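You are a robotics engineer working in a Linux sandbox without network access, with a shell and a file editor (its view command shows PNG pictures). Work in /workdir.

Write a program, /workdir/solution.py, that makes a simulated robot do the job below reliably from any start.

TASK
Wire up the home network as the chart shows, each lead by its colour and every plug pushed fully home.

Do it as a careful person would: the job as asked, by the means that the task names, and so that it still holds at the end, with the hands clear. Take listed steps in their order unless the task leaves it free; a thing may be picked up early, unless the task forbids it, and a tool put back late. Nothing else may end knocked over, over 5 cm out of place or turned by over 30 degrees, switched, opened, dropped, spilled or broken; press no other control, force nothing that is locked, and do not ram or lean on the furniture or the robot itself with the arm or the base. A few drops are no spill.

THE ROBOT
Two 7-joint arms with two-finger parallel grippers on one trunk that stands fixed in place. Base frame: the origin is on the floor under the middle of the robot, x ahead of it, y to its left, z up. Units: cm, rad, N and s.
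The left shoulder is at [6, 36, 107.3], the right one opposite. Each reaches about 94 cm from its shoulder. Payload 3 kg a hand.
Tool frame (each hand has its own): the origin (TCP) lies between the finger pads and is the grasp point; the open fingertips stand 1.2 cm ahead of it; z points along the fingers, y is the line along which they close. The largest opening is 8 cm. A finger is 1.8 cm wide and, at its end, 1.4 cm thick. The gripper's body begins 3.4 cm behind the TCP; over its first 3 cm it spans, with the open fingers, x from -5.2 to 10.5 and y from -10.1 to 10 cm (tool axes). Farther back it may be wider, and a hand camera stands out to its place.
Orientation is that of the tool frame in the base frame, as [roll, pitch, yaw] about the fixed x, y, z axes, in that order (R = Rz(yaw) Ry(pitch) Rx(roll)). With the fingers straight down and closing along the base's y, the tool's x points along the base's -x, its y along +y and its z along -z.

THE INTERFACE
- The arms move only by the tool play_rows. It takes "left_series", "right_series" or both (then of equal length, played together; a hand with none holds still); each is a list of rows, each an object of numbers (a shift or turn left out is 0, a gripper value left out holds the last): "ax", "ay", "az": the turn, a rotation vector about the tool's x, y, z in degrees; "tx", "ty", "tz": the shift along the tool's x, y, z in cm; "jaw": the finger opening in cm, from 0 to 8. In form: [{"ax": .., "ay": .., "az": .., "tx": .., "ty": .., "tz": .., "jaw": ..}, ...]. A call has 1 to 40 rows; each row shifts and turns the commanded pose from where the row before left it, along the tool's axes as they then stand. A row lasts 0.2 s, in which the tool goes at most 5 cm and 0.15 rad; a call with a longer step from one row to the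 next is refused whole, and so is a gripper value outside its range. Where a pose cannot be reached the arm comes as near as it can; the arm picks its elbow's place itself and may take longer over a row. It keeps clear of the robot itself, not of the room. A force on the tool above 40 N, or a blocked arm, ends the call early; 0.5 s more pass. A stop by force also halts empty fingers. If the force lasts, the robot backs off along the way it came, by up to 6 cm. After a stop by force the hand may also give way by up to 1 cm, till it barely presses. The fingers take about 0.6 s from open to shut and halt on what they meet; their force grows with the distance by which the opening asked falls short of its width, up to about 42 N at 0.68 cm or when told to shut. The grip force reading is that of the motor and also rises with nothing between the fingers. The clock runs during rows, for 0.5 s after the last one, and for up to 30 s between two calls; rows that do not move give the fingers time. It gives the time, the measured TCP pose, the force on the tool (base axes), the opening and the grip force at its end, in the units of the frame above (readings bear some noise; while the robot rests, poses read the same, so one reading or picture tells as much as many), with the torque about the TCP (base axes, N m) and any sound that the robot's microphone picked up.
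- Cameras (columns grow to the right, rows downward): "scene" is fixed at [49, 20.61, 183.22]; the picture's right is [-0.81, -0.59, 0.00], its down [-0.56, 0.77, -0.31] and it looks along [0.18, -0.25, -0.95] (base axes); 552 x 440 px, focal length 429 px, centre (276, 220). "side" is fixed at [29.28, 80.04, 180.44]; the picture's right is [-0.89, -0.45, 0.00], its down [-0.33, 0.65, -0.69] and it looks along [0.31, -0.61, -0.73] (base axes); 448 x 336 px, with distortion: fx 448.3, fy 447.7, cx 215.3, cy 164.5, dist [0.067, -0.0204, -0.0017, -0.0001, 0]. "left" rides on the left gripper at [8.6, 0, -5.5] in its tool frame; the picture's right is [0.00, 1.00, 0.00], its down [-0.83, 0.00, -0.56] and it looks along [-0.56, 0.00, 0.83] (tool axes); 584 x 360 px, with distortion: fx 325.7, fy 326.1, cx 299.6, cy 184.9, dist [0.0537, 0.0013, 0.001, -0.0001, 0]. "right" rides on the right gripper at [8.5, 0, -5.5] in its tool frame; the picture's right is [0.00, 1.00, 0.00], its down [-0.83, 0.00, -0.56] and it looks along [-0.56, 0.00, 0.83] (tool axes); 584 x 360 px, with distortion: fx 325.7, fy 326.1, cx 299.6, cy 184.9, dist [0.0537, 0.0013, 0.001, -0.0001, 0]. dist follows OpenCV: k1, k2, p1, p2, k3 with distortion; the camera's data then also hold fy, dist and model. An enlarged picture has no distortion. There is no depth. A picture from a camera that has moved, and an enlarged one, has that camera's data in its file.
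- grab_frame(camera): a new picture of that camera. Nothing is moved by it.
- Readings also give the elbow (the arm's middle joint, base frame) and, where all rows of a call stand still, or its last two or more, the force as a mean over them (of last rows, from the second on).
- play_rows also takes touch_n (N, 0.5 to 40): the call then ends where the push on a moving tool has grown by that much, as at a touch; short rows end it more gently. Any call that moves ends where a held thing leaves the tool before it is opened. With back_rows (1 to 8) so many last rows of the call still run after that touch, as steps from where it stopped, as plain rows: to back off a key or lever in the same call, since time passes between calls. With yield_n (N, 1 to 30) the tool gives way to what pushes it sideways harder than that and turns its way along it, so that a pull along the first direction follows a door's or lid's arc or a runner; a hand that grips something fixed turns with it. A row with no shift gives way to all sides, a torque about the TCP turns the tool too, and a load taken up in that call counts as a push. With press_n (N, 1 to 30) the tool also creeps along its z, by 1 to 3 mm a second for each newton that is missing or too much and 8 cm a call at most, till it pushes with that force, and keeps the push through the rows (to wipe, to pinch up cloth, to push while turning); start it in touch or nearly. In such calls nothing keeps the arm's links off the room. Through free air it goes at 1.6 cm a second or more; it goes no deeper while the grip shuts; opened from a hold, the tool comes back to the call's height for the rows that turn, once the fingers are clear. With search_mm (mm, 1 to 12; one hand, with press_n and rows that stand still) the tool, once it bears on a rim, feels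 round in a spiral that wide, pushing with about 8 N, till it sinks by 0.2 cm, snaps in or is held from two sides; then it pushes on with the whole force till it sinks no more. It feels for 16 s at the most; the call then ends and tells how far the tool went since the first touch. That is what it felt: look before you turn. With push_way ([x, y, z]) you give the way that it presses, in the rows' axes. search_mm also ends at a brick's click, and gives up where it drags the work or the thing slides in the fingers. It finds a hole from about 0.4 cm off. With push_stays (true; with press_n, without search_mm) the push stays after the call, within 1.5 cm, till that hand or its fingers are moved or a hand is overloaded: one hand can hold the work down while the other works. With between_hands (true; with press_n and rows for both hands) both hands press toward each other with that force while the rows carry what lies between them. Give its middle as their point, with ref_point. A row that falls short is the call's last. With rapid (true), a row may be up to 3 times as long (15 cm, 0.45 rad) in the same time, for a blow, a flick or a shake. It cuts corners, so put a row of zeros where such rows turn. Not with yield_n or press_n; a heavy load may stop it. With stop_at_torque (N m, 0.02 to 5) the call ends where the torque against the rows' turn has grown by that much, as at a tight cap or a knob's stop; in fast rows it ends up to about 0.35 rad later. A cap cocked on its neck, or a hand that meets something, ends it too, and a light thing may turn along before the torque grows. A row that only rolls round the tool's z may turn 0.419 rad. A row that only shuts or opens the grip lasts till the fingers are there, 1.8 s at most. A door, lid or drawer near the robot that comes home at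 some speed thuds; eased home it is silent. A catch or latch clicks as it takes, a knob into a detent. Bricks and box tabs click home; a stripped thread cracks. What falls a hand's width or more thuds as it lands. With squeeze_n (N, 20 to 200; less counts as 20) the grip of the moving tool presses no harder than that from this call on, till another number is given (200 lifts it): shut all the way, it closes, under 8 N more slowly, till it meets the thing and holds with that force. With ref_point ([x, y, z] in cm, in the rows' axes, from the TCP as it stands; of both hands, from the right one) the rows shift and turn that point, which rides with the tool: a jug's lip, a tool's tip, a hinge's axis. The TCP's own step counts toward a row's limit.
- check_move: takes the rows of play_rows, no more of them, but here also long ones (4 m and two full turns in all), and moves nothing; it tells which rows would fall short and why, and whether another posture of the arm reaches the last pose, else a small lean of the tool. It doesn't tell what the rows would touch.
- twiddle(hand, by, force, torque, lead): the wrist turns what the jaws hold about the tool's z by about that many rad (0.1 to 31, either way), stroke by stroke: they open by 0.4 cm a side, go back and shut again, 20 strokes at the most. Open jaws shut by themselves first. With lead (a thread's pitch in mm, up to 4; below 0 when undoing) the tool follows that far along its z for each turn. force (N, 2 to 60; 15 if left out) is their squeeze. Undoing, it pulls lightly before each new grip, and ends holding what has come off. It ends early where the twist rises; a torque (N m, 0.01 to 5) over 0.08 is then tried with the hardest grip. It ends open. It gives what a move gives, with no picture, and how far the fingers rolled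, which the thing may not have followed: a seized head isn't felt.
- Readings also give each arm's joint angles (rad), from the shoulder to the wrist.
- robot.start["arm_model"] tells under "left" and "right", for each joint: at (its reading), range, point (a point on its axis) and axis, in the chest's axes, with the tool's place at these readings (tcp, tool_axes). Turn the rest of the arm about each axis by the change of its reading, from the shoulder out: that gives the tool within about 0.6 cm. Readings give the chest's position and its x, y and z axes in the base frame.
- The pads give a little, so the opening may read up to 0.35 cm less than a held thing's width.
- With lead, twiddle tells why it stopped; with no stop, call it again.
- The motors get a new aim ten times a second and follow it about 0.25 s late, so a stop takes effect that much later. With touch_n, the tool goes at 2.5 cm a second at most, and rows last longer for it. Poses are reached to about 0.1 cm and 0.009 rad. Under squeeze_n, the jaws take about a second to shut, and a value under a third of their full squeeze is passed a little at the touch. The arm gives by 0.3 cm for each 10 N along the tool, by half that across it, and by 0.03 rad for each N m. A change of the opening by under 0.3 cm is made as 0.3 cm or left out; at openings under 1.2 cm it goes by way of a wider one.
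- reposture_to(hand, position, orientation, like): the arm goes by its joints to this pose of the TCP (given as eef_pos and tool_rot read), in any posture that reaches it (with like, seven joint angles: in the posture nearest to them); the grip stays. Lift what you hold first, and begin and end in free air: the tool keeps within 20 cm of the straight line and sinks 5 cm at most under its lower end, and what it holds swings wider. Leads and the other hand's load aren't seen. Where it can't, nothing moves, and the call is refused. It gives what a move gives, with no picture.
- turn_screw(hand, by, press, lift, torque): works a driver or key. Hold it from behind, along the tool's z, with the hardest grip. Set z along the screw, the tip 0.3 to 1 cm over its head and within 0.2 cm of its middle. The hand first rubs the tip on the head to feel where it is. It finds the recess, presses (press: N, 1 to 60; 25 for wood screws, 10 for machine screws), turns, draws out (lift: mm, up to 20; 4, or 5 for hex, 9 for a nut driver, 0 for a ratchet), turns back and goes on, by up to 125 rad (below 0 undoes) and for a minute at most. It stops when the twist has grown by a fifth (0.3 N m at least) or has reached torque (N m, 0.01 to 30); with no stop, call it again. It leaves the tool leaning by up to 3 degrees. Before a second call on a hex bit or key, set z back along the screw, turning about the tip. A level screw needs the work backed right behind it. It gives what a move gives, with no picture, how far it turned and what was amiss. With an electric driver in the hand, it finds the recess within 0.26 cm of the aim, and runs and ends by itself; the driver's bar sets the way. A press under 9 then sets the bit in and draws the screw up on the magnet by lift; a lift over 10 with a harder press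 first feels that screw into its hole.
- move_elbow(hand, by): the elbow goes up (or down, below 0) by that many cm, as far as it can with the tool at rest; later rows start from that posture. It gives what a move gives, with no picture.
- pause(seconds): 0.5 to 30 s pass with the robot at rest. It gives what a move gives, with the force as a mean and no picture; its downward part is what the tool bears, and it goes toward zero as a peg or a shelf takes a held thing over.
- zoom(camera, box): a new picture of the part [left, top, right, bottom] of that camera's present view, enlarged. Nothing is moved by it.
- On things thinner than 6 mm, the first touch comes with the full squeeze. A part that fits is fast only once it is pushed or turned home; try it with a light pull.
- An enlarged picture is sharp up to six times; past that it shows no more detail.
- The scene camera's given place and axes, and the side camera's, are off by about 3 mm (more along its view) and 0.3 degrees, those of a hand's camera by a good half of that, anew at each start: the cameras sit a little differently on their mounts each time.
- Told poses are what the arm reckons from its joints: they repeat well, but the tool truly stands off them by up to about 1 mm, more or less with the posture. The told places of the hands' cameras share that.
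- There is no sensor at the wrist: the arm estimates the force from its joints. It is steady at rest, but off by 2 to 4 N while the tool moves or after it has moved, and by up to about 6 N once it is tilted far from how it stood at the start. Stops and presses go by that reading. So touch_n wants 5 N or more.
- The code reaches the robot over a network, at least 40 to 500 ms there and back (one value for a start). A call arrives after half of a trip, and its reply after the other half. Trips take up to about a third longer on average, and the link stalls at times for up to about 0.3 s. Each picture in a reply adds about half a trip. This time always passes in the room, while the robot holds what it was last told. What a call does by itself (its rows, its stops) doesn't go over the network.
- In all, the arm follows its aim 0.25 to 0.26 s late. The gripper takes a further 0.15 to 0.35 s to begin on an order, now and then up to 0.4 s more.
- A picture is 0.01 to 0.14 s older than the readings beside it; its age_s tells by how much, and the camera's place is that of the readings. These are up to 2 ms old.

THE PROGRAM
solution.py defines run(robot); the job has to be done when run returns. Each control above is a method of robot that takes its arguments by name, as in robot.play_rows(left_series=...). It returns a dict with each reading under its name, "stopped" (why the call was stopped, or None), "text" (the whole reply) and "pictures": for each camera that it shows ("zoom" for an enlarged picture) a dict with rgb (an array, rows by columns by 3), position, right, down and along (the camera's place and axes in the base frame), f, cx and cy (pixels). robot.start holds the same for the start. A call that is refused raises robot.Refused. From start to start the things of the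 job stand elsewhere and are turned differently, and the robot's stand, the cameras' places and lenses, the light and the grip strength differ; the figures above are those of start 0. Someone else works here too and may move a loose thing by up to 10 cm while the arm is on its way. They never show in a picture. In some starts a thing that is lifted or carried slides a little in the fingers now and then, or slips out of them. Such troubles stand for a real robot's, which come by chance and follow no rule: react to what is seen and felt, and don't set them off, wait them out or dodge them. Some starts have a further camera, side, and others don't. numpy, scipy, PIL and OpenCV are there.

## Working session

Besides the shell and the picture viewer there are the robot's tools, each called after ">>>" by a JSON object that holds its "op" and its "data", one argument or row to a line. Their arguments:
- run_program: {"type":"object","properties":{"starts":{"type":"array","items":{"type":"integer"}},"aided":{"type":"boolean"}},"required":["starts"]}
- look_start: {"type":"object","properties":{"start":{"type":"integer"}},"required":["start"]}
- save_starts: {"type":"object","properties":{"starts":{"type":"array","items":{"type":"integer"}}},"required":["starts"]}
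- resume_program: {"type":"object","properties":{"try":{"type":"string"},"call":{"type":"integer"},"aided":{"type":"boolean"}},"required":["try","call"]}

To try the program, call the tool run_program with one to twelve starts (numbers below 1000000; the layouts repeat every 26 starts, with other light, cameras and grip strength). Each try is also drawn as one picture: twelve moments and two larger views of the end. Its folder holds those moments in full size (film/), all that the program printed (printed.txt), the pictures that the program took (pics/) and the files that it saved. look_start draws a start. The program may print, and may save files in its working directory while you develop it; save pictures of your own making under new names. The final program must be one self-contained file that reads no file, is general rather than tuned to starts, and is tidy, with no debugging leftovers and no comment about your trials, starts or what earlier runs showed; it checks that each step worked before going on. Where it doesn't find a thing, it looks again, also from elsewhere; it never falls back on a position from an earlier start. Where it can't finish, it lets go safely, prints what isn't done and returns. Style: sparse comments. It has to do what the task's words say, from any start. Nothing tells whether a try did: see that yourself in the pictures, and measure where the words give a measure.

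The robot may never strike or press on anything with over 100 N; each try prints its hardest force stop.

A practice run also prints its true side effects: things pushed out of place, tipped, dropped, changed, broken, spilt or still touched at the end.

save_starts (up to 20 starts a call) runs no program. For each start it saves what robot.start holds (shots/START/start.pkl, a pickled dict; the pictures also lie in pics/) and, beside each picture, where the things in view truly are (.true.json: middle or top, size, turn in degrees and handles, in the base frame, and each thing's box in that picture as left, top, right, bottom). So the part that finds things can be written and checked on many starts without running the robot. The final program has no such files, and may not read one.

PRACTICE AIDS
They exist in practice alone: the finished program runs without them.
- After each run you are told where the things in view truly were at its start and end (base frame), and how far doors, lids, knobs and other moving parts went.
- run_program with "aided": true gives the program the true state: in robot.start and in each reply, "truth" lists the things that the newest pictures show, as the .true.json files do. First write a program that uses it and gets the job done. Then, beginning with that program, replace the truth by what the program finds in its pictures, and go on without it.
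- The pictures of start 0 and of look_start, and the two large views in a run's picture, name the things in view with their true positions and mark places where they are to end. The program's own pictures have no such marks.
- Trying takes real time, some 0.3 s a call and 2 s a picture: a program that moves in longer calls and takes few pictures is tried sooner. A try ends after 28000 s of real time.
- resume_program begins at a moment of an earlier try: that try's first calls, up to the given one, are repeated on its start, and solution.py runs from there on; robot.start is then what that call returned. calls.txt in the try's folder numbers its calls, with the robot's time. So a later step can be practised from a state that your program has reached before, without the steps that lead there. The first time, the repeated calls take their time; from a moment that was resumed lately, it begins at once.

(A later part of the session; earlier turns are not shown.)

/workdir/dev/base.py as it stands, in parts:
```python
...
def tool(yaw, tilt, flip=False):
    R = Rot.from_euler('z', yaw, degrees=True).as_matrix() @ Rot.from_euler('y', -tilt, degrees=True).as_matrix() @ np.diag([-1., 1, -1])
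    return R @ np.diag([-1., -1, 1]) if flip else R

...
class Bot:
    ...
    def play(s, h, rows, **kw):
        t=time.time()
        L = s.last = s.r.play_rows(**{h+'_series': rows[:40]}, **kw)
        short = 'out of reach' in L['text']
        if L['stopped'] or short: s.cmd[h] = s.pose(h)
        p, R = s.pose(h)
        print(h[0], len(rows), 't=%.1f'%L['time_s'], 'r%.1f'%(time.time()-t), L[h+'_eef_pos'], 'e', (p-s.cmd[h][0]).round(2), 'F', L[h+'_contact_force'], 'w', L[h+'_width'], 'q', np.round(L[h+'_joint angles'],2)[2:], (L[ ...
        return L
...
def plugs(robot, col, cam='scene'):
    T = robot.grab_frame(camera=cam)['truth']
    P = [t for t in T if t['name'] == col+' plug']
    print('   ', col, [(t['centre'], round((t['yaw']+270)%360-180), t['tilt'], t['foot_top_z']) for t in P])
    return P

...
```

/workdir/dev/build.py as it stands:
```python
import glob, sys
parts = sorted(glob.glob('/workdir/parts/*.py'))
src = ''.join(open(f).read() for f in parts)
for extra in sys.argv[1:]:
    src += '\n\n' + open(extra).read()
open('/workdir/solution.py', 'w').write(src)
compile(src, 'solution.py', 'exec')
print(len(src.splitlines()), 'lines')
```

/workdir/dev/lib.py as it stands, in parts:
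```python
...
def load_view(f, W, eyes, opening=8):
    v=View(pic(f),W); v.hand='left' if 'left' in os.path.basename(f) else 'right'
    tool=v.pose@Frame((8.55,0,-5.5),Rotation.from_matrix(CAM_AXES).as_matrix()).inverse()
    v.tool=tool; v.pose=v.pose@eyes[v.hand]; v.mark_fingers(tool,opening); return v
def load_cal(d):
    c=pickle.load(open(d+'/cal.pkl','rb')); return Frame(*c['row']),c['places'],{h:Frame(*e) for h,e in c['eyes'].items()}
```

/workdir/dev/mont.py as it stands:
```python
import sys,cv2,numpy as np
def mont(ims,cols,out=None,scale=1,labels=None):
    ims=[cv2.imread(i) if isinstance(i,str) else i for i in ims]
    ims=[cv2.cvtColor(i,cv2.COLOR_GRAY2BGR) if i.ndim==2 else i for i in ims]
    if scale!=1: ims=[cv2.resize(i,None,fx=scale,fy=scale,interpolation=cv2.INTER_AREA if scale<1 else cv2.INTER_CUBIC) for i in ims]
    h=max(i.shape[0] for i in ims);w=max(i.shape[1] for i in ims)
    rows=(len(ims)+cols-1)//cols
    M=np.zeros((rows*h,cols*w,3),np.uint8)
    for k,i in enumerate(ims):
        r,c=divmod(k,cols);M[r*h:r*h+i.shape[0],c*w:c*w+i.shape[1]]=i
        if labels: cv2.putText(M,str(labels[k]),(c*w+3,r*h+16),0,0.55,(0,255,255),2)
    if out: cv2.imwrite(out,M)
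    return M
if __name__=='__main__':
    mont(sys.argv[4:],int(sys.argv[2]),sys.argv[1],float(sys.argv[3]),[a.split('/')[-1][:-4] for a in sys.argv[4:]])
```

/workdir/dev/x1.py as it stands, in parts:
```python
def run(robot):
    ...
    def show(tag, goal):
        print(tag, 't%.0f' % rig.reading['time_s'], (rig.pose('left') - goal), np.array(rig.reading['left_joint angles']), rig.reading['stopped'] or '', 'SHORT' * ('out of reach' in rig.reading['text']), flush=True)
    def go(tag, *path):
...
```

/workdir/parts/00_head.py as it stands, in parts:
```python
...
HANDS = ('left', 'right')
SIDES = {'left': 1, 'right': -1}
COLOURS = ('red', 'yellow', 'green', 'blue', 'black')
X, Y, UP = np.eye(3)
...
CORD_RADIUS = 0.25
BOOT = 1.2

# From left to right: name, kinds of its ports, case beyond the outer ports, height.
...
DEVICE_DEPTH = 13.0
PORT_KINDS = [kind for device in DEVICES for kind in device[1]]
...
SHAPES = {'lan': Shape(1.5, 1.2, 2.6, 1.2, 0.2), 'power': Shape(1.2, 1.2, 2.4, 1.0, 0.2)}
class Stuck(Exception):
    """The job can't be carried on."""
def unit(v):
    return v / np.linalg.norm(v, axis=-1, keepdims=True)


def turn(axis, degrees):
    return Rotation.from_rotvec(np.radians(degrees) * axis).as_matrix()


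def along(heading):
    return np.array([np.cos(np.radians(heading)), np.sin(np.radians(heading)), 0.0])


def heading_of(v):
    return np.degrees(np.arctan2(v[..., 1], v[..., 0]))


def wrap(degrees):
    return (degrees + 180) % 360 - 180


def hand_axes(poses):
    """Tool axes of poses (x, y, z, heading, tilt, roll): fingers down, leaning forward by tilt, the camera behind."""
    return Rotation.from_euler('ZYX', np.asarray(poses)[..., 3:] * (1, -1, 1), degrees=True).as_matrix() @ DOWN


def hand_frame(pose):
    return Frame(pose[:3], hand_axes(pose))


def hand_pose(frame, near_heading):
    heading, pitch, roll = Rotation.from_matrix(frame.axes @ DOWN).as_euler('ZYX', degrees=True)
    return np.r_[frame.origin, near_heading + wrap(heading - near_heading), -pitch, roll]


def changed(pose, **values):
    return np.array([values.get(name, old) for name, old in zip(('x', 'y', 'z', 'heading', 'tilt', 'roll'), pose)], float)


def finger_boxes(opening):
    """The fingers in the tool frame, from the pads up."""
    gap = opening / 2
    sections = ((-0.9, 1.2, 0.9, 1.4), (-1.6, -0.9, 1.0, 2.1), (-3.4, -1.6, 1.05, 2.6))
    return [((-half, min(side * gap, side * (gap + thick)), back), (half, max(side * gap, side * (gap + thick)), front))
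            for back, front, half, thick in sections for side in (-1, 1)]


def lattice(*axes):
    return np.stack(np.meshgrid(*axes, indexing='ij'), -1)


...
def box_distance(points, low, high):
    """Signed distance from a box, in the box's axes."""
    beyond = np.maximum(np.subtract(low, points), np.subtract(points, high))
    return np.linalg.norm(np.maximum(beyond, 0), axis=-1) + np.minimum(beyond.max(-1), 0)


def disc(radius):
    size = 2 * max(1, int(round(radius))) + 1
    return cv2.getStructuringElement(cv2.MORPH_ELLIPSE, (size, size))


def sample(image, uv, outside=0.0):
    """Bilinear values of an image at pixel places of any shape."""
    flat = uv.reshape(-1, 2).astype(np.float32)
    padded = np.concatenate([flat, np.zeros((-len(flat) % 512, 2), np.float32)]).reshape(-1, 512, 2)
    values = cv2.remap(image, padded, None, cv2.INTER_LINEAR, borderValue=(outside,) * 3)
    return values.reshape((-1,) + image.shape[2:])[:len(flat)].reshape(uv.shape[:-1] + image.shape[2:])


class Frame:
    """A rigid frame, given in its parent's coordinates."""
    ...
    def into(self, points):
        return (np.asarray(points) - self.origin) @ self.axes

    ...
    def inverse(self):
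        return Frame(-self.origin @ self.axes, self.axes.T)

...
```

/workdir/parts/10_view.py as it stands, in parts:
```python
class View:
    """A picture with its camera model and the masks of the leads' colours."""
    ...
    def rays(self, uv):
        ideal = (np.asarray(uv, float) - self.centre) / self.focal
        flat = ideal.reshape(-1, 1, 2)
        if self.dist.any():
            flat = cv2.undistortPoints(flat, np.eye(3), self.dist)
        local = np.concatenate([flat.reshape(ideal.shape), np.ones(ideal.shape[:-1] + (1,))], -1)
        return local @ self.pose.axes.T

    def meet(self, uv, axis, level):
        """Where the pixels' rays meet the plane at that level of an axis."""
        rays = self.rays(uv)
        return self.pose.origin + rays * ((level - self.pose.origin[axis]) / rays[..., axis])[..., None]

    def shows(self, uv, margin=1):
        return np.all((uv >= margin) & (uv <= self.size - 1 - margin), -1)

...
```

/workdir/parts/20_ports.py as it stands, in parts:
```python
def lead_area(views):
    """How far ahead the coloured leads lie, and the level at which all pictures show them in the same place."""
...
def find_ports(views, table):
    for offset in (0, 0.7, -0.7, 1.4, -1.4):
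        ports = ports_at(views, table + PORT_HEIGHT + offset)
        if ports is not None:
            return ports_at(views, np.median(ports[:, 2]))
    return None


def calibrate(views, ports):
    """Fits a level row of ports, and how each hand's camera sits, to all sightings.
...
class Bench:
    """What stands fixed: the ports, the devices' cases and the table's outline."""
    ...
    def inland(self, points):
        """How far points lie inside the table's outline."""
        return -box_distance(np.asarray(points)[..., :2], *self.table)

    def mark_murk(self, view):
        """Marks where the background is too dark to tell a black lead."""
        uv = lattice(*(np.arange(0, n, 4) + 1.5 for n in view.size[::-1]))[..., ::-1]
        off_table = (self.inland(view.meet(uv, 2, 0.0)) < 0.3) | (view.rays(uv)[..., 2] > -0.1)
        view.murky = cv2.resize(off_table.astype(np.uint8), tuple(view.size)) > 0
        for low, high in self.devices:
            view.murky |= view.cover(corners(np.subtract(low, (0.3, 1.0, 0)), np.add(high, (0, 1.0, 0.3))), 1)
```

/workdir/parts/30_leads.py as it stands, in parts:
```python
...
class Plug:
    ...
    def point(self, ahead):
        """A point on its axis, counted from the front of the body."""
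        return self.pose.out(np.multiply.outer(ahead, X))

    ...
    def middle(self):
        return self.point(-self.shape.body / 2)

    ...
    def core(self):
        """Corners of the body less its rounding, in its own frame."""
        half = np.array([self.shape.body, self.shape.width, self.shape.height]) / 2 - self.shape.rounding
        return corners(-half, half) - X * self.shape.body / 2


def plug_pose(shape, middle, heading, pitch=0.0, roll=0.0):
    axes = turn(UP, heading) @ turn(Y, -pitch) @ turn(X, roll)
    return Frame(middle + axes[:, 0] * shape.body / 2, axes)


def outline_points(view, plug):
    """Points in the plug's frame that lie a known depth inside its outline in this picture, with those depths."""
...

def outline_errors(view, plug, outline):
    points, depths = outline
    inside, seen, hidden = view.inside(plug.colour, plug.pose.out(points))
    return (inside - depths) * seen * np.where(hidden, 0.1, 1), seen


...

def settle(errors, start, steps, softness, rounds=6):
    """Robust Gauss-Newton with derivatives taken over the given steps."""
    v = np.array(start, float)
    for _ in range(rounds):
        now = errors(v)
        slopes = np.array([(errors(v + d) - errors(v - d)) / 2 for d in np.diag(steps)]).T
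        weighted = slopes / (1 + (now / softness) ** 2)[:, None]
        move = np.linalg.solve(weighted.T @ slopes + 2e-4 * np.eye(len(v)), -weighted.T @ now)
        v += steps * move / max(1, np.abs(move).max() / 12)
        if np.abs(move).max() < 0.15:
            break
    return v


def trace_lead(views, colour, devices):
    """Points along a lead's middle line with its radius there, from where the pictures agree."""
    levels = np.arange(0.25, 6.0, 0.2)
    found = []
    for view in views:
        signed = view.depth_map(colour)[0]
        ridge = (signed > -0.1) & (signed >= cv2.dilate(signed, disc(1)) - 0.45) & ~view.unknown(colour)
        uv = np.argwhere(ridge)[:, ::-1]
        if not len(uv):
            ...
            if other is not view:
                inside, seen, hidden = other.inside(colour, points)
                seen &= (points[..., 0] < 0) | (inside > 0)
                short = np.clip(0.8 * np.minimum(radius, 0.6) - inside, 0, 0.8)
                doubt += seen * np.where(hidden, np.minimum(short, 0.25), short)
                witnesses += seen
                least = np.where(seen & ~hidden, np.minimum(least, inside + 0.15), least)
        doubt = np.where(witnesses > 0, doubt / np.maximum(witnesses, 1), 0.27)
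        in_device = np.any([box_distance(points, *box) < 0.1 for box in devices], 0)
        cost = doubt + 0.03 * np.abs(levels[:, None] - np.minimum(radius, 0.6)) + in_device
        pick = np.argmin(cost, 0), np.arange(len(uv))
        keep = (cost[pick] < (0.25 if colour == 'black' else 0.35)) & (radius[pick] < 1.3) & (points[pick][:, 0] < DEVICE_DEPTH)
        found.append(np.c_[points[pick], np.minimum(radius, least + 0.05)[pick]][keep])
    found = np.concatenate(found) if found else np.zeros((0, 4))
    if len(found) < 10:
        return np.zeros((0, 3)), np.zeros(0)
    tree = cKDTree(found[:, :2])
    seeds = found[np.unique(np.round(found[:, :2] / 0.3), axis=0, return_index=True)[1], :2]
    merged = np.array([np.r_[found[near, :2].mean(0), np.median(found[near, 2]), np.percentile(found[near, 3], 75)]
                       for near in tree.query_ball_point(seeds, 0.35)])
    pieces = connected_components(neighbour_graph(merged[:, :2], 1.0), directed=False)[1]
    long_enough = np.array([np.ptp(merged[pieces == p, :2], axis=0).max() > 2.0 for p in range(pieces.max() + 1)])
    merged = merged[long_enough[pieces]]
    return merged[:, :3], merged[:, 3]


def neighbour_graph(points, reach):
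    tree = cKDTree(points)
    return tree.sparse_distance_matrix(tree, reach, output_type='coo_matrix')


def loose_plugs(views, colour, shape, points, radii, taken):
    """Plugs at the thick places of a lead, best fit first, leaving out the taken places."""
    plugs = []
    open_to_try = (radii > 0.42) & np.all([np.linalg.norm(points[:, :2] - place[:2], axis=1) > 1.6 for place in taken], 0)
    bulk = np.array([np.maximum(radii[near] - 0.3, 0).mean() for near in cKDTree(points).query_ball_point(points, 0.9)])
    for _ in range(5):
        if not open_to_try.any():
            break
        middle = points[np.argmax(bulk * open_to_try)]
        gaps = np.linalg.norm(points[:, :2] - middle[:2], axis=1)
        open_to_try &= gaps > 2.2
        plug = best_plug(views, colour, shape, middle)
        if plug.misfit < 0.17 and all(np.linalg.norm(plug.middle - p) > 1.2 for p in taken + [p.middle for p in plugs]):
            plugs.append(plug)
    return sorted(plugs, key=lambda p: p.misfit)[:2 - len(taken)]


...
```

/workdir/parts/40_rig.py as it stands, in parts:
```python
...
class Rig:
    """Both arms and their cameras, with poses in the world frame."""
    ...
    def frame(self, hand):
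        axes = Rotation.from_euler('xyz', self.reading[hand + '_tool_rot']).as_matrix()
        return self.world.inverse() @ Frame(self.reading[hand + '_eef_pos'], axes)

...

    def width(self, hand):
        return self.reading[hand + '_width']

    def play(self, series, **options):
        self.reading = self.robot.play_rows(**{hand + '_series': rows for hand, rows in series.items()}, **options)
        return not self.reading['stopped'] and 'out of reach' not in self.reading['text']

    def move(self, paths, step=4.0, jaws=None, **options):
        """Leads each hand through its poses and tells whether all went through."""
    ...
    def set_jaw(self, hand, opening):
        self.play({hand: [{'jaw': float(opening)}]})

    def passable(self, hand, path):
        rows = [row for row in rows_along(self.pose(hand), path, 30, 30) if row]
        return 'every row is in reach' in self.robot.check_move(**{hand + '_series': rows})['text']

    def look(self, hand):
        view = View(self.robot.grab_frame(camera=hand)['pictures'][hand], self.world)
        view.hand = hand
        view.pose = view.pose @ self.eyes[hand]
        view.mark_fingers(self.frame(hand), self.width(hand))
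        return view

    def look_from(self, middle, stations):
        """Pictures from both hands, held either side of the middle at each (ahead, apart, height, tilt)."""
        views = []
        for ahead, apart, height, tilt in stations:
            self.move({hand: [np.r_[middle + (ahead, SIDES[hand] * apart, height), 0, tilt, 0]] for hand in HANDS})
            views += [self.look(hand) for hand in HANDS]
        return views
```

View /workdir/v/b.png

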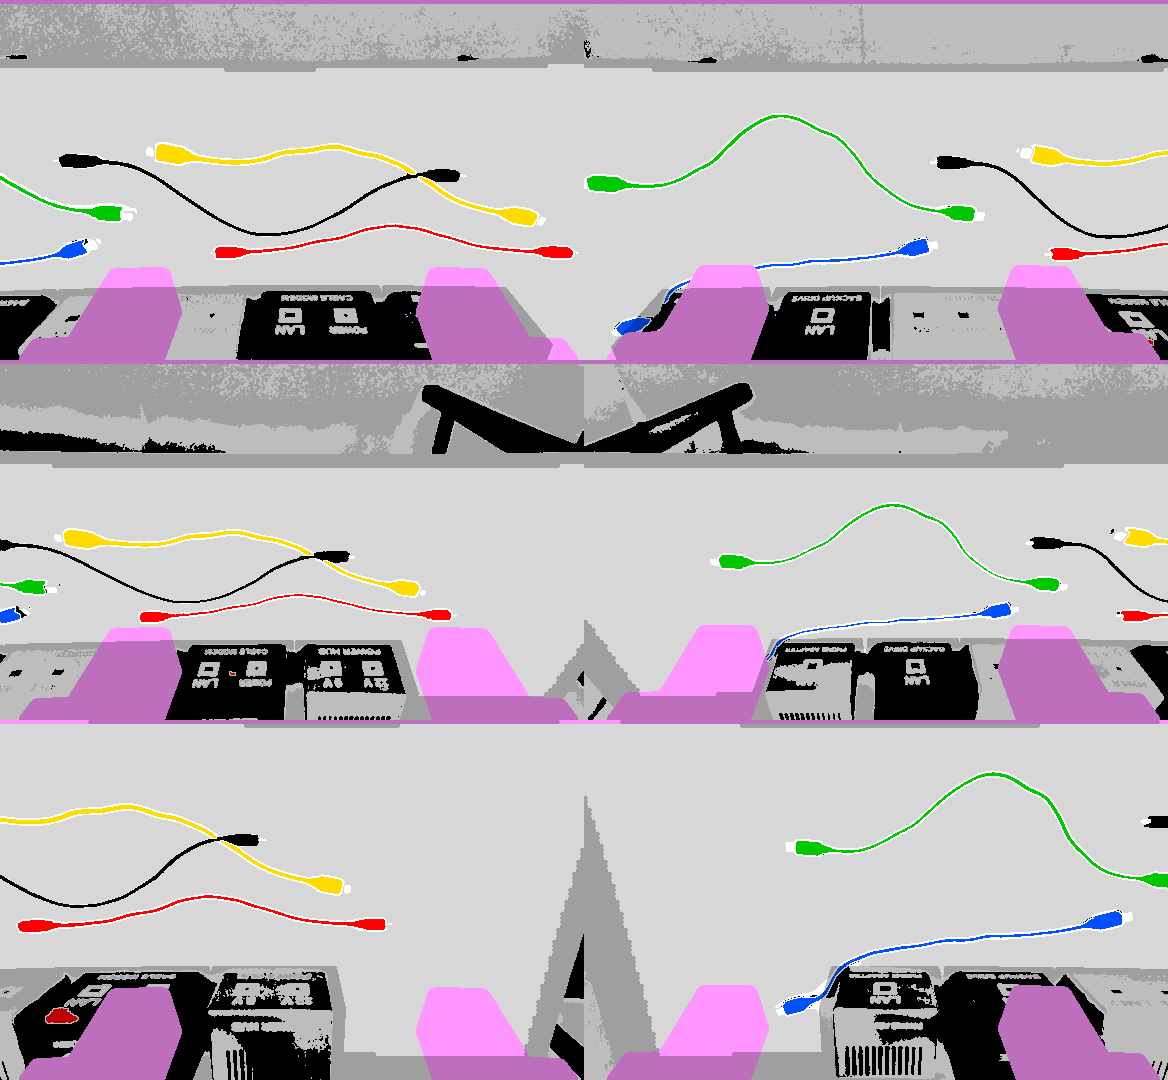

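View /workdir/v/a.png

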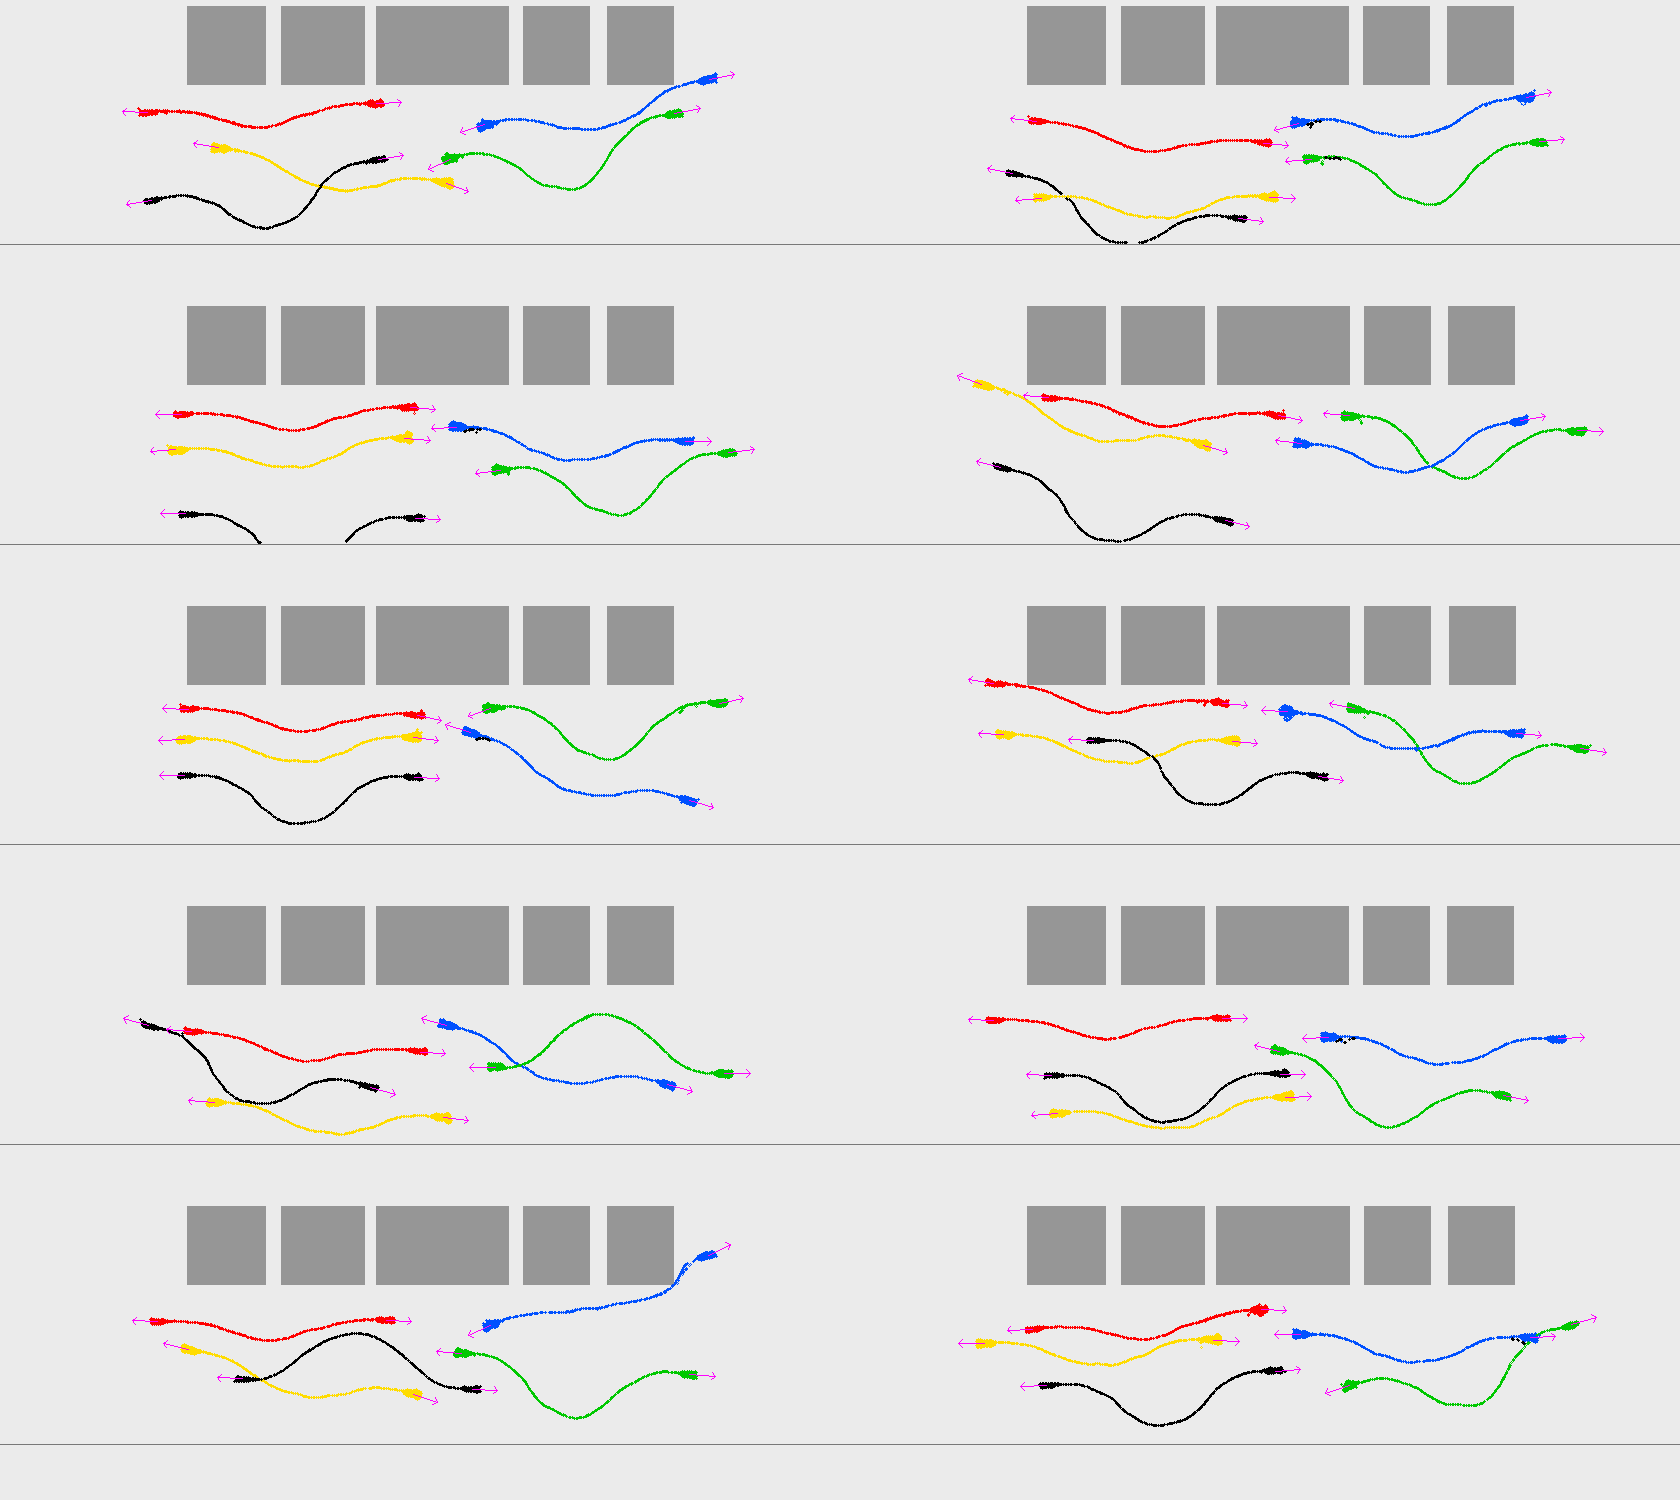

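```bash
cd /workdir; cat > parts/25_chart.py <<'E'


def read_chart(view, bench):
    """The colours of the chart's plug symbols from left to right, or None if they can't be read."""
    behind = view.meet(lattice(*map(np.arange, view.size[::-1]))[..., ::-1], 0, DEVICE_DEPTH + 15)
    board = (behind[..., 2] > 6) & (np.abs(behind[..., 1] - bench.middle[1]) < 55) & ~view.blind
    grey = view.rgb.mean(2)
    paper = cv2.morphologyEx(grey, cv2.MORPH_CLOSE, disc(10))
    inks = {c: view.masks[c] & board for c in COLOURS[:4]}
    coloured = cv2.dilate(np.any(list(inks.values()), 0).astype(np.uint8), disc(2))
    inks['black'] = (grey < 0.45 * paper) & board & (coloured == 0)
    bulk = {c: cv2.GaussianBlur(ink.astype(np.float32), (0, 0), 2.5) for c, ink in inks.items()}
    line = np.array([spot for c in COLOURS[:4] for spot in two_peaks(bulk[c], 4)])[:, ::-1]
    fit = cv2.fitLine(line.astype(np.float32), cv2.DIST_L1, 0, 0.01, 0.01)[:, 0]
    span = np.ptp(line @ fit[:2])
    track = fit[2:] + np.arange(-span, span)[:, None] * fit[:2]
    profiles = {c: sample(bulk[c], track) for c in COLOURS}
    symbols = [(i, c) for c in COLOURS for i, in two_peaks(profiles[c], 4)]
    if min(profiles[c][i] for i, c in symbols) < 0.4:
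        return None
    symbols.sort(key=lambda s: -view.rays(track[s[0]])[1] / view.rays(track[s[0]])[0])
    chart = [c for _, c in symbols]
    return chart if len(set(zip(chart, PORT_KINDS))) == len(COLOURS) else None


def two_peaks(values, apart):
    peaks = np.argwhere((values == ndimage.maximum_filter(values, 2 * apart + 1)) & (values > 0))
    peaks = peaks[np.argsort(-values[tuple(peaks.T)])]
    others = peaks[np.linalg.norm(peaks - peaks[:1], axis=1) > 2 * apart]
    return [peaks[0], others[0]] if len(others) else [np.zeros(values.ndim, int)] * 2
E
cd dev; cat > t4.py <<'E'
from lib import *
for s in (2,4,5,7,10,15,17,18,21,24):
    d=f'../data/008_start{s}'; W,ports,eyes=load_cal(d)
    F=sorted(glob.glob(d+'/*.png'))
    B=Bench(ports,[load_view(f,W,eyes) for f in F[-2:]])
    for f in F[-8:-6]:
        v=load_view(f,W,eyes); v.blind[:]=0
        c=read_chart(v,B); print(s, c and ''.join(x[0] if x!='black' else 'k' for x in c), end='; ')
E
python3 t4.py
```

```text
2 rkrykybgbg; 2 rkrykybgbg; 4 rkrykybgbg; 4 rkrykybgbg; 5 rkrykybgbg; 5 rkrykybgbg; 7 rkrykybgbg; 7 rkrykybgbg; 10 rkrykybgbg; 10 rkrykybgbg; 15 rkrykybgbg; 15 rkrykybgbg; 17 rkrykybgbg; 17 rkrykybgbg; 18 rkrykybgbg; 18 rkrykybgbg; 21 rkrykybgbg; 21 rkrykybgbg; 24 rkrykybgbg; 24 rkrykybgbg; 
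```

```bash
cd /workdir; python3 - <<'E'
s=open('parts/30_leads.py').read()
old=s[s.index('def outline_errors'):s.index('def settle')]
new='''def outline_errors(view, plug, outline, swell=0.0):
    points, depths = outline
    inside, seen, hidden = view.inside(plug.colour, plug.pose.out(points))
    return (inside - depths - swell) * seen * np.where(hidden, 0.1, 1), seen


def fit_outline(views, make, prior, start, steps):
    """Fits the plug make(v) to its outlines; the masks may be a little too wide or too narrow."""
    def errors(v):
        plug = make(v[:-1])
        return np.concatenate([outline_errors(view, plug, o, v[-1])[0] for view, o in zip(views, outlines)]
                              + [prior(v[:-1]), v[-1:]])

    v = np.r_[start, 0.0]
    for softness in (0.3, 0.15, 0.08):
        outlines = [outline_points(view, make(v[:-1])) for view in views]
        v = settle(errors, v, np.r_[steps, 0.02], softness)
    plug = make(v[:-1])
    left, seen = map(np.concatenate, zip(*(outline_errors(view, plug, outline_points(view, plug), v[-1]) for view in views)))
    plug.misfit = np.minimum(np.abs(left[seen]), 0.4).mean() + max(abs(v[-1]) - 0.12, 0) if seen.sum() > 15 else 1.0
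    return plug


def fit_plug(views, colour, shape, middle, heading, roll=0.0):
    """Fits a plug that lies on the table or on other cords."""
    def make(v):
        return Plug(colour, shape, plug_pose(shape, v[:3], v[3], v[4], roll))

    def resting(v):
        plug = make(v)
        return [0.4 * (plug.pose.out(plug.core())[:, 2].min() - shape.rounding), 0.012 * v[4]]

    return fit_outline(views, make, resting, np.r_[middle, heading, 0.0], [0.04, 0.04, 0.04, 1.0, 1.0])


'''
s=s.replace(old,new)
s=s.replace("def trace_lead(views, colour, devices):","def trace_lead(views, colour, bench):").replace("for box in devices], 0)","for box in bench.devices], 0)")
s=s.replace("(radius[pick] < 1.3) & (points[pick][:, 0] < DEVICE_DEPTH)","(radius[pick] < 1.3) & (bench.inland(points[pick]) > -5)")
old=s[s.index("    pieces = connected_components"):s.index("def neighbour_graph")]
new='''    return merged[:, :3], merged[:, 3]


def true_pieces(points, radii, beside):
    """Which points belong to the lead and not to a speck, a box or the shadow of the things beside."""
    if not len(points):
        return np.zeros(0, bool)
    pieces = connected_components(neighbour_graph(points[:, :2], 1.0), directed=False)[1]
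    apart = cKDTree(beside[:, :2]).query(points[:, :2])[0] > 1.0
    thin = radii < 0.4
    own = [(pieces == p) & apart for p in range(pieces.max() + 1)]
    sized = np.array([part.any() and np.ptp(points[part, :2], axis=0).max() > 1.8 for part in own])
    cord = np.array([(part & thin).sum() > 8 and thin[part].mean() > 0.25 for part in own])
    near_cord = cKDTree(points[cord[pieces], :2]).query(points[:, :2])[0] < 7
    return sized[pieces] & (cord[pieces] | near_cord)


'''
s=s.replace(old,new)
s=s.replace("plug.misfit < 0.17 and","plug.misfit < 0.15 and")
open('parts/30_leads.py','w').write(s)
E
cat > parts/35_scene.py <<'E'


@dataclass
class Strand:
    """A lead's cord as seen from a free end: its points, and how far each lies behind the plug."""
    points: np.ndarray
    behind: np.ndarray
    thin: np.ndarray

    def ways(self, chosen):
        """The cord's direction toward the free end at the chosen points."""
        close = (np.abs(self.behind - self.behind[chosen, None]) < 1.4) & (
            np.linalg.norm(self.points - self.points[chosen, None], axis=2) < 1.8)
        weights = close * (self.behind - (close @ self.behind / close.sum(1))[:, None])
        return unit(1e-9 - weights @ self.points)


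class Scene:
    """The leads as a set of pictures shows them."""

    def __init__(self, views, bench, chart, seated):
        self.views, self.bench = views, bench
        self.shapes = {colour: SHAPES[kind] for colour, kind in zip(chart, PORT_KINDS)}
        self.seated = {i: Plug(chart[i], self.shapes[chart[i]], Frame(bench.ports[i])) for i in seated}
        self.cords, self.radii, self.found = {}, {}, {}
        for view in views:
            bench.mark_murk(view)
        for colour in COLOURS:
            points, radii = trace_lead(views, colour, bench)
            beside = np.concatenate([np.zeros((0, 3))] + (list(self.cords.values()) if colour == 'black' else []))
            keep = true_pieces(points, radii, beside)
            self.cords[colour], self.radii[colour] = points[keep], radii[keep]

    def anchors(self, colour):
        return [plug for plug in self.seated.values() if plug.colour == colour]

    def plugs(self, colour):
        if colour not in self.found:
            taken = [plug.middle for plug in self.anchors(colour)]
            wanted = len(taken) < 2 and len(self.cords[colour])
            self.found[colour] = loose_plugs(self.views, colour, self.shapes[colour], self.cords[colour],
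                                             self.radii[colour], taken) if wanted else []
        return self.found[colour]

    def clutter(self, colours):
        """Balls (x, y, z, radius) that cover those leads."""
        balls = [np.zeros((0, 4))]
        for colour in colours:
            balls.append(np.c_[self.cords[colour], np.clip(self.radii[colour], CORD_RADIUS, 0.7)])
            for plug in self.plugs(colour):
                balls.append(np.c_[plug.point(np.arange(-2.0, 0.7, 0.4)), np.full(7, plug.shape.width / 2)])
        return np.concatenate(balls)

    def strand(self, colour, plug=None):
        """The cord from a loose plug on or, with no plug in sight, from the loosest end that shows."""
        points = self.cords[colour]
        graph = neighbour_graph(points[:, :2], 1.2)
        if plug:
            start, first = plug.middle, -plug.shape.body / 2 - BOOT
        else:
            known = [p.middle for p in self.anchors(colour) + self.plugs(colour)] or [points.mean(0)]
            spans = dijkstra(neighbour_graph(points[:, :2], 5.0), False, cKDTree(points).query(known[0])[1])
            start, first = points[np.argmax(np.where(np.isfinite(spans), spans, 0))], 3.0
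        behind = first + dijkstra(graph, False, cKDTree(points[:, :2]).query(start[:2])[1])
        joined = np.isfinite(behind)
        return Strand(points[joined], behind[joined], self.radii[colour][joined] < 0.4)

    def refreshed(self, colour, strand):
        """The part of an earlier strand that these pictures show again."""
        points = self.cords[colour]
        gaps, nearest = cKDTree(strand.points[:, :2]).query(points[:, :2])
        same = gaps < 1.0
        return Strand(points[same], strand.behind[nearest[same]], self.radii[colour][same] < 0.4)

    def clearance(self, poses, points):
        """How near points of the tool frame come to the devices and the seated plugs at each pose."""
        boxes = self.bench.devices + [((8, self.bench.ports[-1, 1], 0), (30, self.bench.ports[0, 1], 18))]
        boxes += [(plug.tail * (1, 1, 0) - 0.8 * Y, plug.pose.origin + (0, 0.8, 0.6)) for plug in self.seated.values()]
        placed = (poses[:, None, :3] + points @ hand_axes(poses).transpose(0, 2, 1)).astype(np.float32)
        low, high = placed.min(1), placed.max(1)
        nearest = np.full(len(poses), 3.0)
        for box in boxes:
            near = np.all((high > np.subtract(box[0], 3)) & (low < np.add(box[1], 3)), 1)
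            if near.any():
                nearest[near] = np.minimum(nearest[near], box_distance(placed[near], *box).min(1))
        return nearest
E
cat > parts/50_plan.py <<'E'


@dataclass
class Grip:
    """A way to take hold of a lead: by a plug's body or, with a strand, by its cord."""
    cost: float
    hand: str
    pose: np.ndarray
    opening: float
    colour: str
    port: int
    plug: Plug = None
    strand: Strand = None
    behind: float = 0.0
    turned: float = 0.0
    direct: bool = False


def shell(boxes, spacing):
    """Points all over the faces of boxes."""
    points = []
    for low, high in boxes:
        grid = lattice(*(np.linspace(a, b, int((b - a) / spacing) + 2) for a, b in zip(low, high))).reshape(-1, 3)
        points.append(grid[box_distance(grid, low, high) > -1e-6])
    return np.concatenate(points)


def hand_points(opening):
    return np.concatenate([shell(finger_boxes(opening), 1.5), shell(HAND_BOXES, 1.5), shell([WRIST_BOX], 3), CAMERA_CORNERS])


def tip_drop(tilt):
    """How far the fingertips reach below the TCP."""
    return 1.2 * np.cos(np.radians(tilt)) + 0.9 * np.abs(np.sin(np.radians(tilt)))


def beyond(value, limit):
    return np.maximum(value - limit, 0)


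def finger_room(poses, openings, balls, counted=True):
    """How far the balls keep from where the fingers come down, and from the gap between them."""
    offsets = balls[:, :2] - poses[:, None, :2]
    cos, sin = (f(np.radians(poses[:, 3:4])) for f in (np.cos, np.sin))
    ahead = np.abs(offsets[..., 0] * cos + offsets[..., 1] * sin - 0.15) - 1.15
    aside = np.abs(offsets[..., 1] * cos - offsets[..., 0] * sin) - openings[:, None] / 2
    counted = counted & (balls[:, 2] + balls[:, 3] > (poses[:, 2] - tip_drop(poses[:, 4]))[:, None] + 0.2)
    return [np.where(counted, np.maximum(ahead, aside - thick) - balls[:, 3], 3).min(1, initial=3) for thick in (1.4, 0)]


class Planner:
    """Weighs the ways to take hold of a lead, and where to lay it down."""

    def __init__(self, rig, scene, misses):
        self.rig, self.scene, self.misses = rig, scene, misses
        self.bench = scene.bench

    def strain(self, hand, poses):
        """The cost of holding these poses: nothing well within the arm's reach, endless beyond it."""
        wrist = poses[:, :3] - WRIST_LENGTH * hand_axes(poses)[:, :, 2] - self.rig.shoulder(hand)
        stretch = np.linalg.norm(wrist, axis=1)
        twist = SIDES[hand] * (poses[:, 3] - heading_of(wrist))
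        cost = 0.01 * stretch + 0.25 * beyond(stretch, 74) + 0.06 * beyond(twist, 100)
        return np.where((stretch < 79.5) & (twist < 122) & (twist > -185), cost, np.inf)

    def crowding(self, poses, openings, margin):
        """The cost of coming near the devices and the seated plugs, and of trying again what has missed."""
        clear = np.zeros(len(poses))
        for opening in np.unique(openings):
            clear[openings == opening] = self.scene.clearance(poses[openings == opening], hand_points(opening))
        cost = np.where(clear > margin, 2.5 * beyond(margin + 0.5, clear), np.inf)
        for miss in self.misses:
            cost += 2.5 * np.exp(-(((poses - miss) / (1.5, 1.5, 9, 25, 25, 9)) ** 2).sum(1))
        return cost

    def seat_pose(self, port, held):
        """The hand's pose with the held plug home in the port."""
        return hand_pose(Frame(self.bench.ports[port]) @ held.inverse(), 0)

    def body_grips(self, plug, port):
        tilts, backs, gaps = lattice((0, 10, 15, 20, 25, 30), (1.9, 2.2, 2.5, 2.8), (0.7, 1.1, 1.6)).reshape(-1, 3).T
        tilts = np.minimum(tilts + plug.pitch, 31)
        places = plug.point(-backs)
        heights = np.maximum(places[:, 2] + 0.8, tip_drop(tilts) + TIP_GAP)
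        poses = np.c_[places[:, :2], heights, np.full(len(tilts), plug.heading), tilts, np.zeros(len(tilts))]
        openings = plug.shape.width + gaps
        own = self.scene.clutter([plug.colour])
        own = own[box_distance(plug.pose.into(own[:, :3]), (-8, -1.5, -3), (2, 1.5, 3)) > 0]
        balls = np.concatenate([own, self.scene.clutter(c for c in COLOURS if c != plug.colour)])
        landing, between = finger_room(poses, openings, balls)
        cameras = poses[:, None, :3] + CAMERA_CORNERS @ hand_axes(poses).transpose(0, 2, 1)
        under_camera = cKDTree(balls[:, :3]).query(cameras)[0].min(1)
        cost = (self.crowding(poses, openings, 0.4) + 5 * beyond(0.35, landing) + 12 * beyond(0.1, between)
                + 2 * beyond(1.0, under_camera) + 0.03 * np.abs(tilts - 12) + np.abs(backs - 2.1) + 2 * beyond(1.3, gaps) ** 2
                + 0.06 * beyond(abs(plug.pitch), 8) + 2 * beyond(0.5, self.bench.inland(places)))
        seats = np.array([self.seat_pose(port, hand_frame(pose).inverse() @ plug.pose) for pose in poses])
        seating = self.crowding(seats, np.full(len(seats), plug.shape.width + 1.0), 0.25)
        grips = []
        for hand, direct in itertools.product(HANDS, (True, False)):
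            total = cost + self.strain(hand, poses) + (seating + self.strain(hand, seats) if direct else DETOUR)
            best = np.argmin(total)
            grips.append(Grip(total[best], hand, poses[best], openings[best], plug.colour, port, plug, direct=direct))
        return grips

    def pinches(self, colour, strand, plug, port):
        usable = np.flatnonzero(strand.thin & (strand.behind > 0.6) & (strand.behind < 26) & (strand.points[:, 2] < 5)
                                & (self.bench.inland(strand.points) > 0.3))
        chosen = usable[np.unique(np.round(np.log(strand.behind[usable] + 2) / 0.13), return_index=True)[1]]
        if not len(chosen):
            return []
        spots, skews, flips, tilts = lattice(np.arange(len(chosen)), (-66, -56, -45, -32, -17, 0, 17, 32, 45, 56, 66),
                                             (0, 180), (5, 15, 25)).reshape(-1, 4).T
        places, behind, ways = strand.points[chosen][spots], strand.behind[chosen][spots], strand.ways(chosen)[spots]
        heights = tip_drop(tilts) + np.maximum(places[:, 2] - 1.1, 0)
        poses = np.c_[places[:, :2], heights, wrap(heading_of(ways) + skews + flips), tilts, np.zeros(len(tilts))]
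        slant = np.radians(np.abs(skews))
        openings = np.minimum((1.8 * np.sin(slant) + 1.6) / np.cos(slant), 8.0)
        own = np.c_[strand.points, np.where(strand.thin, CORD_RADIUS, 0.6)]
        balls = np.concatenate([own, self.scene.clutter(c for c in COLOURS if c != colour)])
        counted = np.ones((len(poses), len(balls)), bool)
        counted[:, :len(own)] = (np.abs(strand.behind - behind[:, None]) > 5) | (strand.behind < -0.9)
        landing, between = finger_room(poses, openings, balls, counted)
        cost = (DETOUR + 0.22 * behind + 0.03 * np.abs(skews) + 0.12 * beyond(np.abs(skews), 45) + 0.02 * tilts + 0.004 * flips
                + 0.008 * np.abs(poses[:, 3]) + 8 * beyond(0.4, landing) + 12 * beyond(0.2, between) + 4 * np.abs(ways[:, 2]))
        hopeful = np.minimum(*(self.strain(hand, poses) for hand in HANDS)) + cost < 25
        cost[~hopeful] = np.inf
        cost[hopeful] += self.crowding(poses[hopeful], openings[hopeful], 0.4) if hopeful.any() else 0
        grips = []
        for hand in HANDS:
            total = cost + self.strain(hand, poses)
            best = np.argmin(total)
            grips.append(Grip(total[best], hand, poses[best], openings[best], colour, port, plug, strand, behind[best], flips[best]))
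        return grips

    def resting_pose(self, grip):
        """Where to let go, so that the plug comes to lie in the open and within reach of a hand that reaches its port."""
        natural = wrap(grip.plug.heading if grip.plug else grip.pose[3] + grip.turned)
        xs, ys, shares = lattice(np.arange(-24, -9, 1.0), grip.pose[1] + np.arange(-24, 25, 1.5), (0.35, 0.55, 0.8)).reshape(-1, 3).T
        pointing = np.clip(natural, -110, 110) * shares
        headings = grip.pose[3] + wrap(pointing - grip.turned - grip.pose[3])
        tilt = grip.pose[4]
        poses = np.c_[xs, ys, np.full(len(xs), tip_drop(tilt) + 0.6), headings, np.full(len(xs), tilt), np.zeros(len(xs))]
        places = poses[:, :3] * (1, 1, 0)
        length = grip.behind + 2.5 if grip.strand else 0.9
        end = grip.plug.middle if grip.plug else grip.strand.points[np.argmin(grip.strand.behind)]
        stiff = 1 / (1 + (grip.behind / 8) ** 2)
        sprung = np.array([along(h) for h in pointing + 0.4 * (natural - pointing)])
        ways = unit(stiff * sprung + (1 - stiff) * unit(end * (1, 1, 0) - places + 1e-6))
        middles = places + length * ways
        balls = self.scene.clutter(c for c in COLOURS if c != grip.colour)
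        gaps = cKDTree(balls[:, :2]).query(np.stack([middles - 1.2 * ways, middles + 0.5 * ways], 1)[..., :2])[0].min(1)
        later = np.c_[middles[:, :2], np.full(len(xs), 1.5), heading_of(ways), np.full(len(xs), 15), np.zeros(len(xs))]
        seat = np.r_[self.bench.ports[grip.port] + (-2.2, 0, 0.9), 0, 15, 0][None]
        cost = (self.strain(grip.hand, poses) + np.minimum(*(self.strain(h, later) + self.strain(h, seat) for h in HANDS)).clip(0, 12)
                + 1.2 * beyond(3.5, gaps) + 0.08 * np.linalg.norm(places[:, :2] - grip.pose[:2], axis=1)
                + 0.02 * np.abs(middles[:, 1] - seat[0, 1]) + 0.7 * beyond(middles[:, 0], -15)
                + 1.0 * beyond(8, self.bench.inland(middles)) + 1.0 * beyond(4, self.bench.inland(places)) + 1.5 * shares)
        for anchor in self.scene.anchors(grip.colour):
            cost += 2 * beyond(np.linalg.norm(places - anchor.tail, axis=1), CORD_LENGTH - 5 - grip.behind)
        best = np.argsort(cost)[:60]
        best = best[np.argmin(cost[best] + self.crowding(poses[best], np.full(len(best), 3.0), 0.6))]
        under = balls[np.linalg.norm(balls[:, :2] - poses[best, :2], axis=1) < 3.2]
        return poses[best] + np.r_[0, 0, (under[:, 2] + under[:, 3] - 0.4).max(initial=0), 0, 0, 0]

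    def passage(self, start, goal, height, load):
        """A path over the top from start to goal, at the given height or as much above it as the devices ask for."""
        tilts = [min(pose[4], 12) if abs(start[3] - goal[3]) > 50 else pose[4] for pose in (start, goal)]
        for level, draw_back in itertools.product(height + np.arange(0, 12, 2.0), (False, True)):
            path = [changed(start, z=level), changed(start, x=min(start[0], -12) if draw_back else start[0], z=level, tilt=tilts[0]),
                    changed(goal, z=level, tilt=tilts[1]), changed(goal, z=level)]
            poses = np.concatenate([np.linspace(a, b, 12) for a, b in zip(path, path[1:])])
            margin = min(1.0, self.scene.clearance(np.array([path[0], path[-1]]), load).min() - 0.1)
            if self.scene.clearance(poses, load).min() > max(margin, 0.3):
                break
        return path + [goal]
E
python3 - <<'E'
s=open('/workdir/parts/00_head.py').read()
s=s.replace("BOOT = 1.2\n","""CORD_LENGTH = 33.0
BOOT = 1.2

# The hand in its tool frame: body, the case on its front, wrist and camera.
HAND_BOXES = (((-2, -10.1, -11), (2, 10.1, -3.4)), ((-5.2, -1.8, -8.1), (-2, 1.8, -4.5)))
WRIST_BOX = ((-4.6, -4.6, -20), (4.6, 4.6, -11))
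CAMERA_CORNERS = np.array([(x, y, z) for x, z in ((5, -6.5), (7.5, -6.25), (9.5, -4.95), (10.8, -6.9)) for y in (-1.2, 0, 1.2)])
WRIST_LENGTH = 21.0
TIP_GAP = 0.12

# What it costs to lay a lead down again instead of plugging it in at once.
DETOUR = 4.0
""")
open('/workdir/parts/00_head.py','w').write(s)
s=open('/workdir/parts/40_rig.py').read()
s=s.replace("""    def width(self, hand):""","""    def shoulder(self, hand):
        return self.world.into(self.shoulders[hand])

    def width(self, hand):""")
open('/workdir/parts/40_rig.py','w').write(s)
E
cat > parts/60_job.py <<'E'


# Camera stations: ahead of a middle, to either side of it, height, tilt.
SURVEY = ((-8, 27, 25, 8), (-8, 38, 15, 18), (-8, 15, 15, 18))
CHART_STATIONS = ((-25, 15, 40, 32), (-18, 20, 34, 36), (-30, 15, 45, 28))
OVERVIEW = ((-22, 15, 26, -5), (-28, 26, 26, 4), (-14, 36, 28, -14))
MOST_STEPS = 60


class Job:
    def __init__(self, robot):
        self.rig = Rig(robot)
        self.bench = None
        self.chart = None
        self.seated = set()
        self.setbacks = dict.fromkeys(COLOURS, 0)
        self.misses = []

    def survey(self):
        """Finds the ports and makes the row frame the world."""
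        rig = self.rig
        ahead, level = lead_area([View(picture, Frame()) for picture in rig.robot.start['pictures'].values()])
        views = []
        for shift in (0, -8, 6):
            views += rig.look_from(np.array([ahead + shift, 0, level]), SURVEY)
            ports = find_ports(views, level)
            if ports is not None:
                break
        else:
            raise Stuck('the ports were not found')
        rig.world, ports, rig.eyes = calibrate(views, ports)
        middle = (ports[0] + ports[-1]) / 2 * Y
        chart_views = rig.look_from(middle, CHART_STATIONS[:1])
        views = rig.look_from(middle, OVERVIEW)
        self.bench = Bench(ports, views)
        self.chart = self.agreed_chart(chart_views)
        return views

    def agreed_chart(self, views):
        charts = []
        for station in CHART_STATIONS[1:] + (None,):
            charts += filter(None, (read_chart(view, self.bench) for view in views))
            for chart in charts:
                if charts.count(chart) > 1:
                    return chart
            views = self.rig.look_from(self.bench.middle, [station]) if station else []
        raise Stuck('the chart could not be read')

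    def scene(self, views):
        return Scene(views, self.bench, self.chart, self.seated)

    def open_ports(self, colour):
        return [i for i, c in enumerate(self.chart) if c == colour and i not in self.seated]

    def free_ends(self, scene, colour):
        """Each loose plug of a lead with its port; the plug is None where it doesn't show."""
        ports, plugs = self.open_ports(colour), sorted(scene.plugs(colour), key=lambda plug: -plug.middle[1])
        if len(plugs) == 1 and len(ports) == 2 and plugs[0].middle[1] < scene.cords[colour][:, 1].mean():
            ports.reverse()
        return list(zip(plugs + [None], ports))

    def choose(self, scene):
        """The cheapest next grip. Leads near the devices go first, since plugged leads would cover them."""
        planner, best = Planner(self.rig, scene, self.misses), None
        waits = {}
        for colour in COLOURS:
            if self.open_ports(colour) and len(scene.cords[colour]):
                places = [plug.middle for plug in scene.plugs(colour)] or scene.cords[colour]
                waits[colour] = (-0.9 * np.mean(places, 0)[0] + 2.5 * self.setbacks[colour]
                                 - 5 * len(scene.anchors(colour)))
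        for colour in sorted(waits, key=waits.get):
            for plug, port in self.free_ends(scene, colour):
                wait = waits[colour] + (0.1 * abs(plug.middle[1] - self.bench.ports[port, 1]) if plug else 4)
                if best is None or wait < best[0]:
                    grip = self.best_grip(planner, colour, plug, port)
                    if grip and (best is None or wait + grip.cost < best[0]):
                        best = wait + grip.cost, grip
        return best and best[1]

    def best_grip(self, planner, colour, plug, port, strand=None):
        """The cheapest grip on that end of a lead which the arm can get to."""
        grips = planner.body_grips(plug, port) if plug and strand is None else []
        if not any(grip.direct and grip.cost < DETOUR for grip in grips):
            grips += planner.pinches(colour, strand or planner.scene.strand(colour, plug), plug, port)
        for grip in grips:
            grip.cost += 0 if grip.direct else self.setbacks[colour]
        for grip in sorted(grips, key=lambda grip: grip.cost):
            if np.isfinite(grip.cost) and self.rig.passable(grip.hand, self.route(planner, grip)):
                return grip
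        return None

    def route(self, planner, grip):
        path = [changed(grip.pose, z=14, tilt=0), changed(grip.pose, z=8), grip.pose]
        if grip.direct:
            seat = planner.seat_pose(grip.port, hand_frame(grip.pose).inverse() @ grip.plug.pose)
            path += [changed(grip.pose, z=9, tilt=10), changed(seat, x=-7, z=9, tilt=10), seat]
        return path

    def parked(self, hand):
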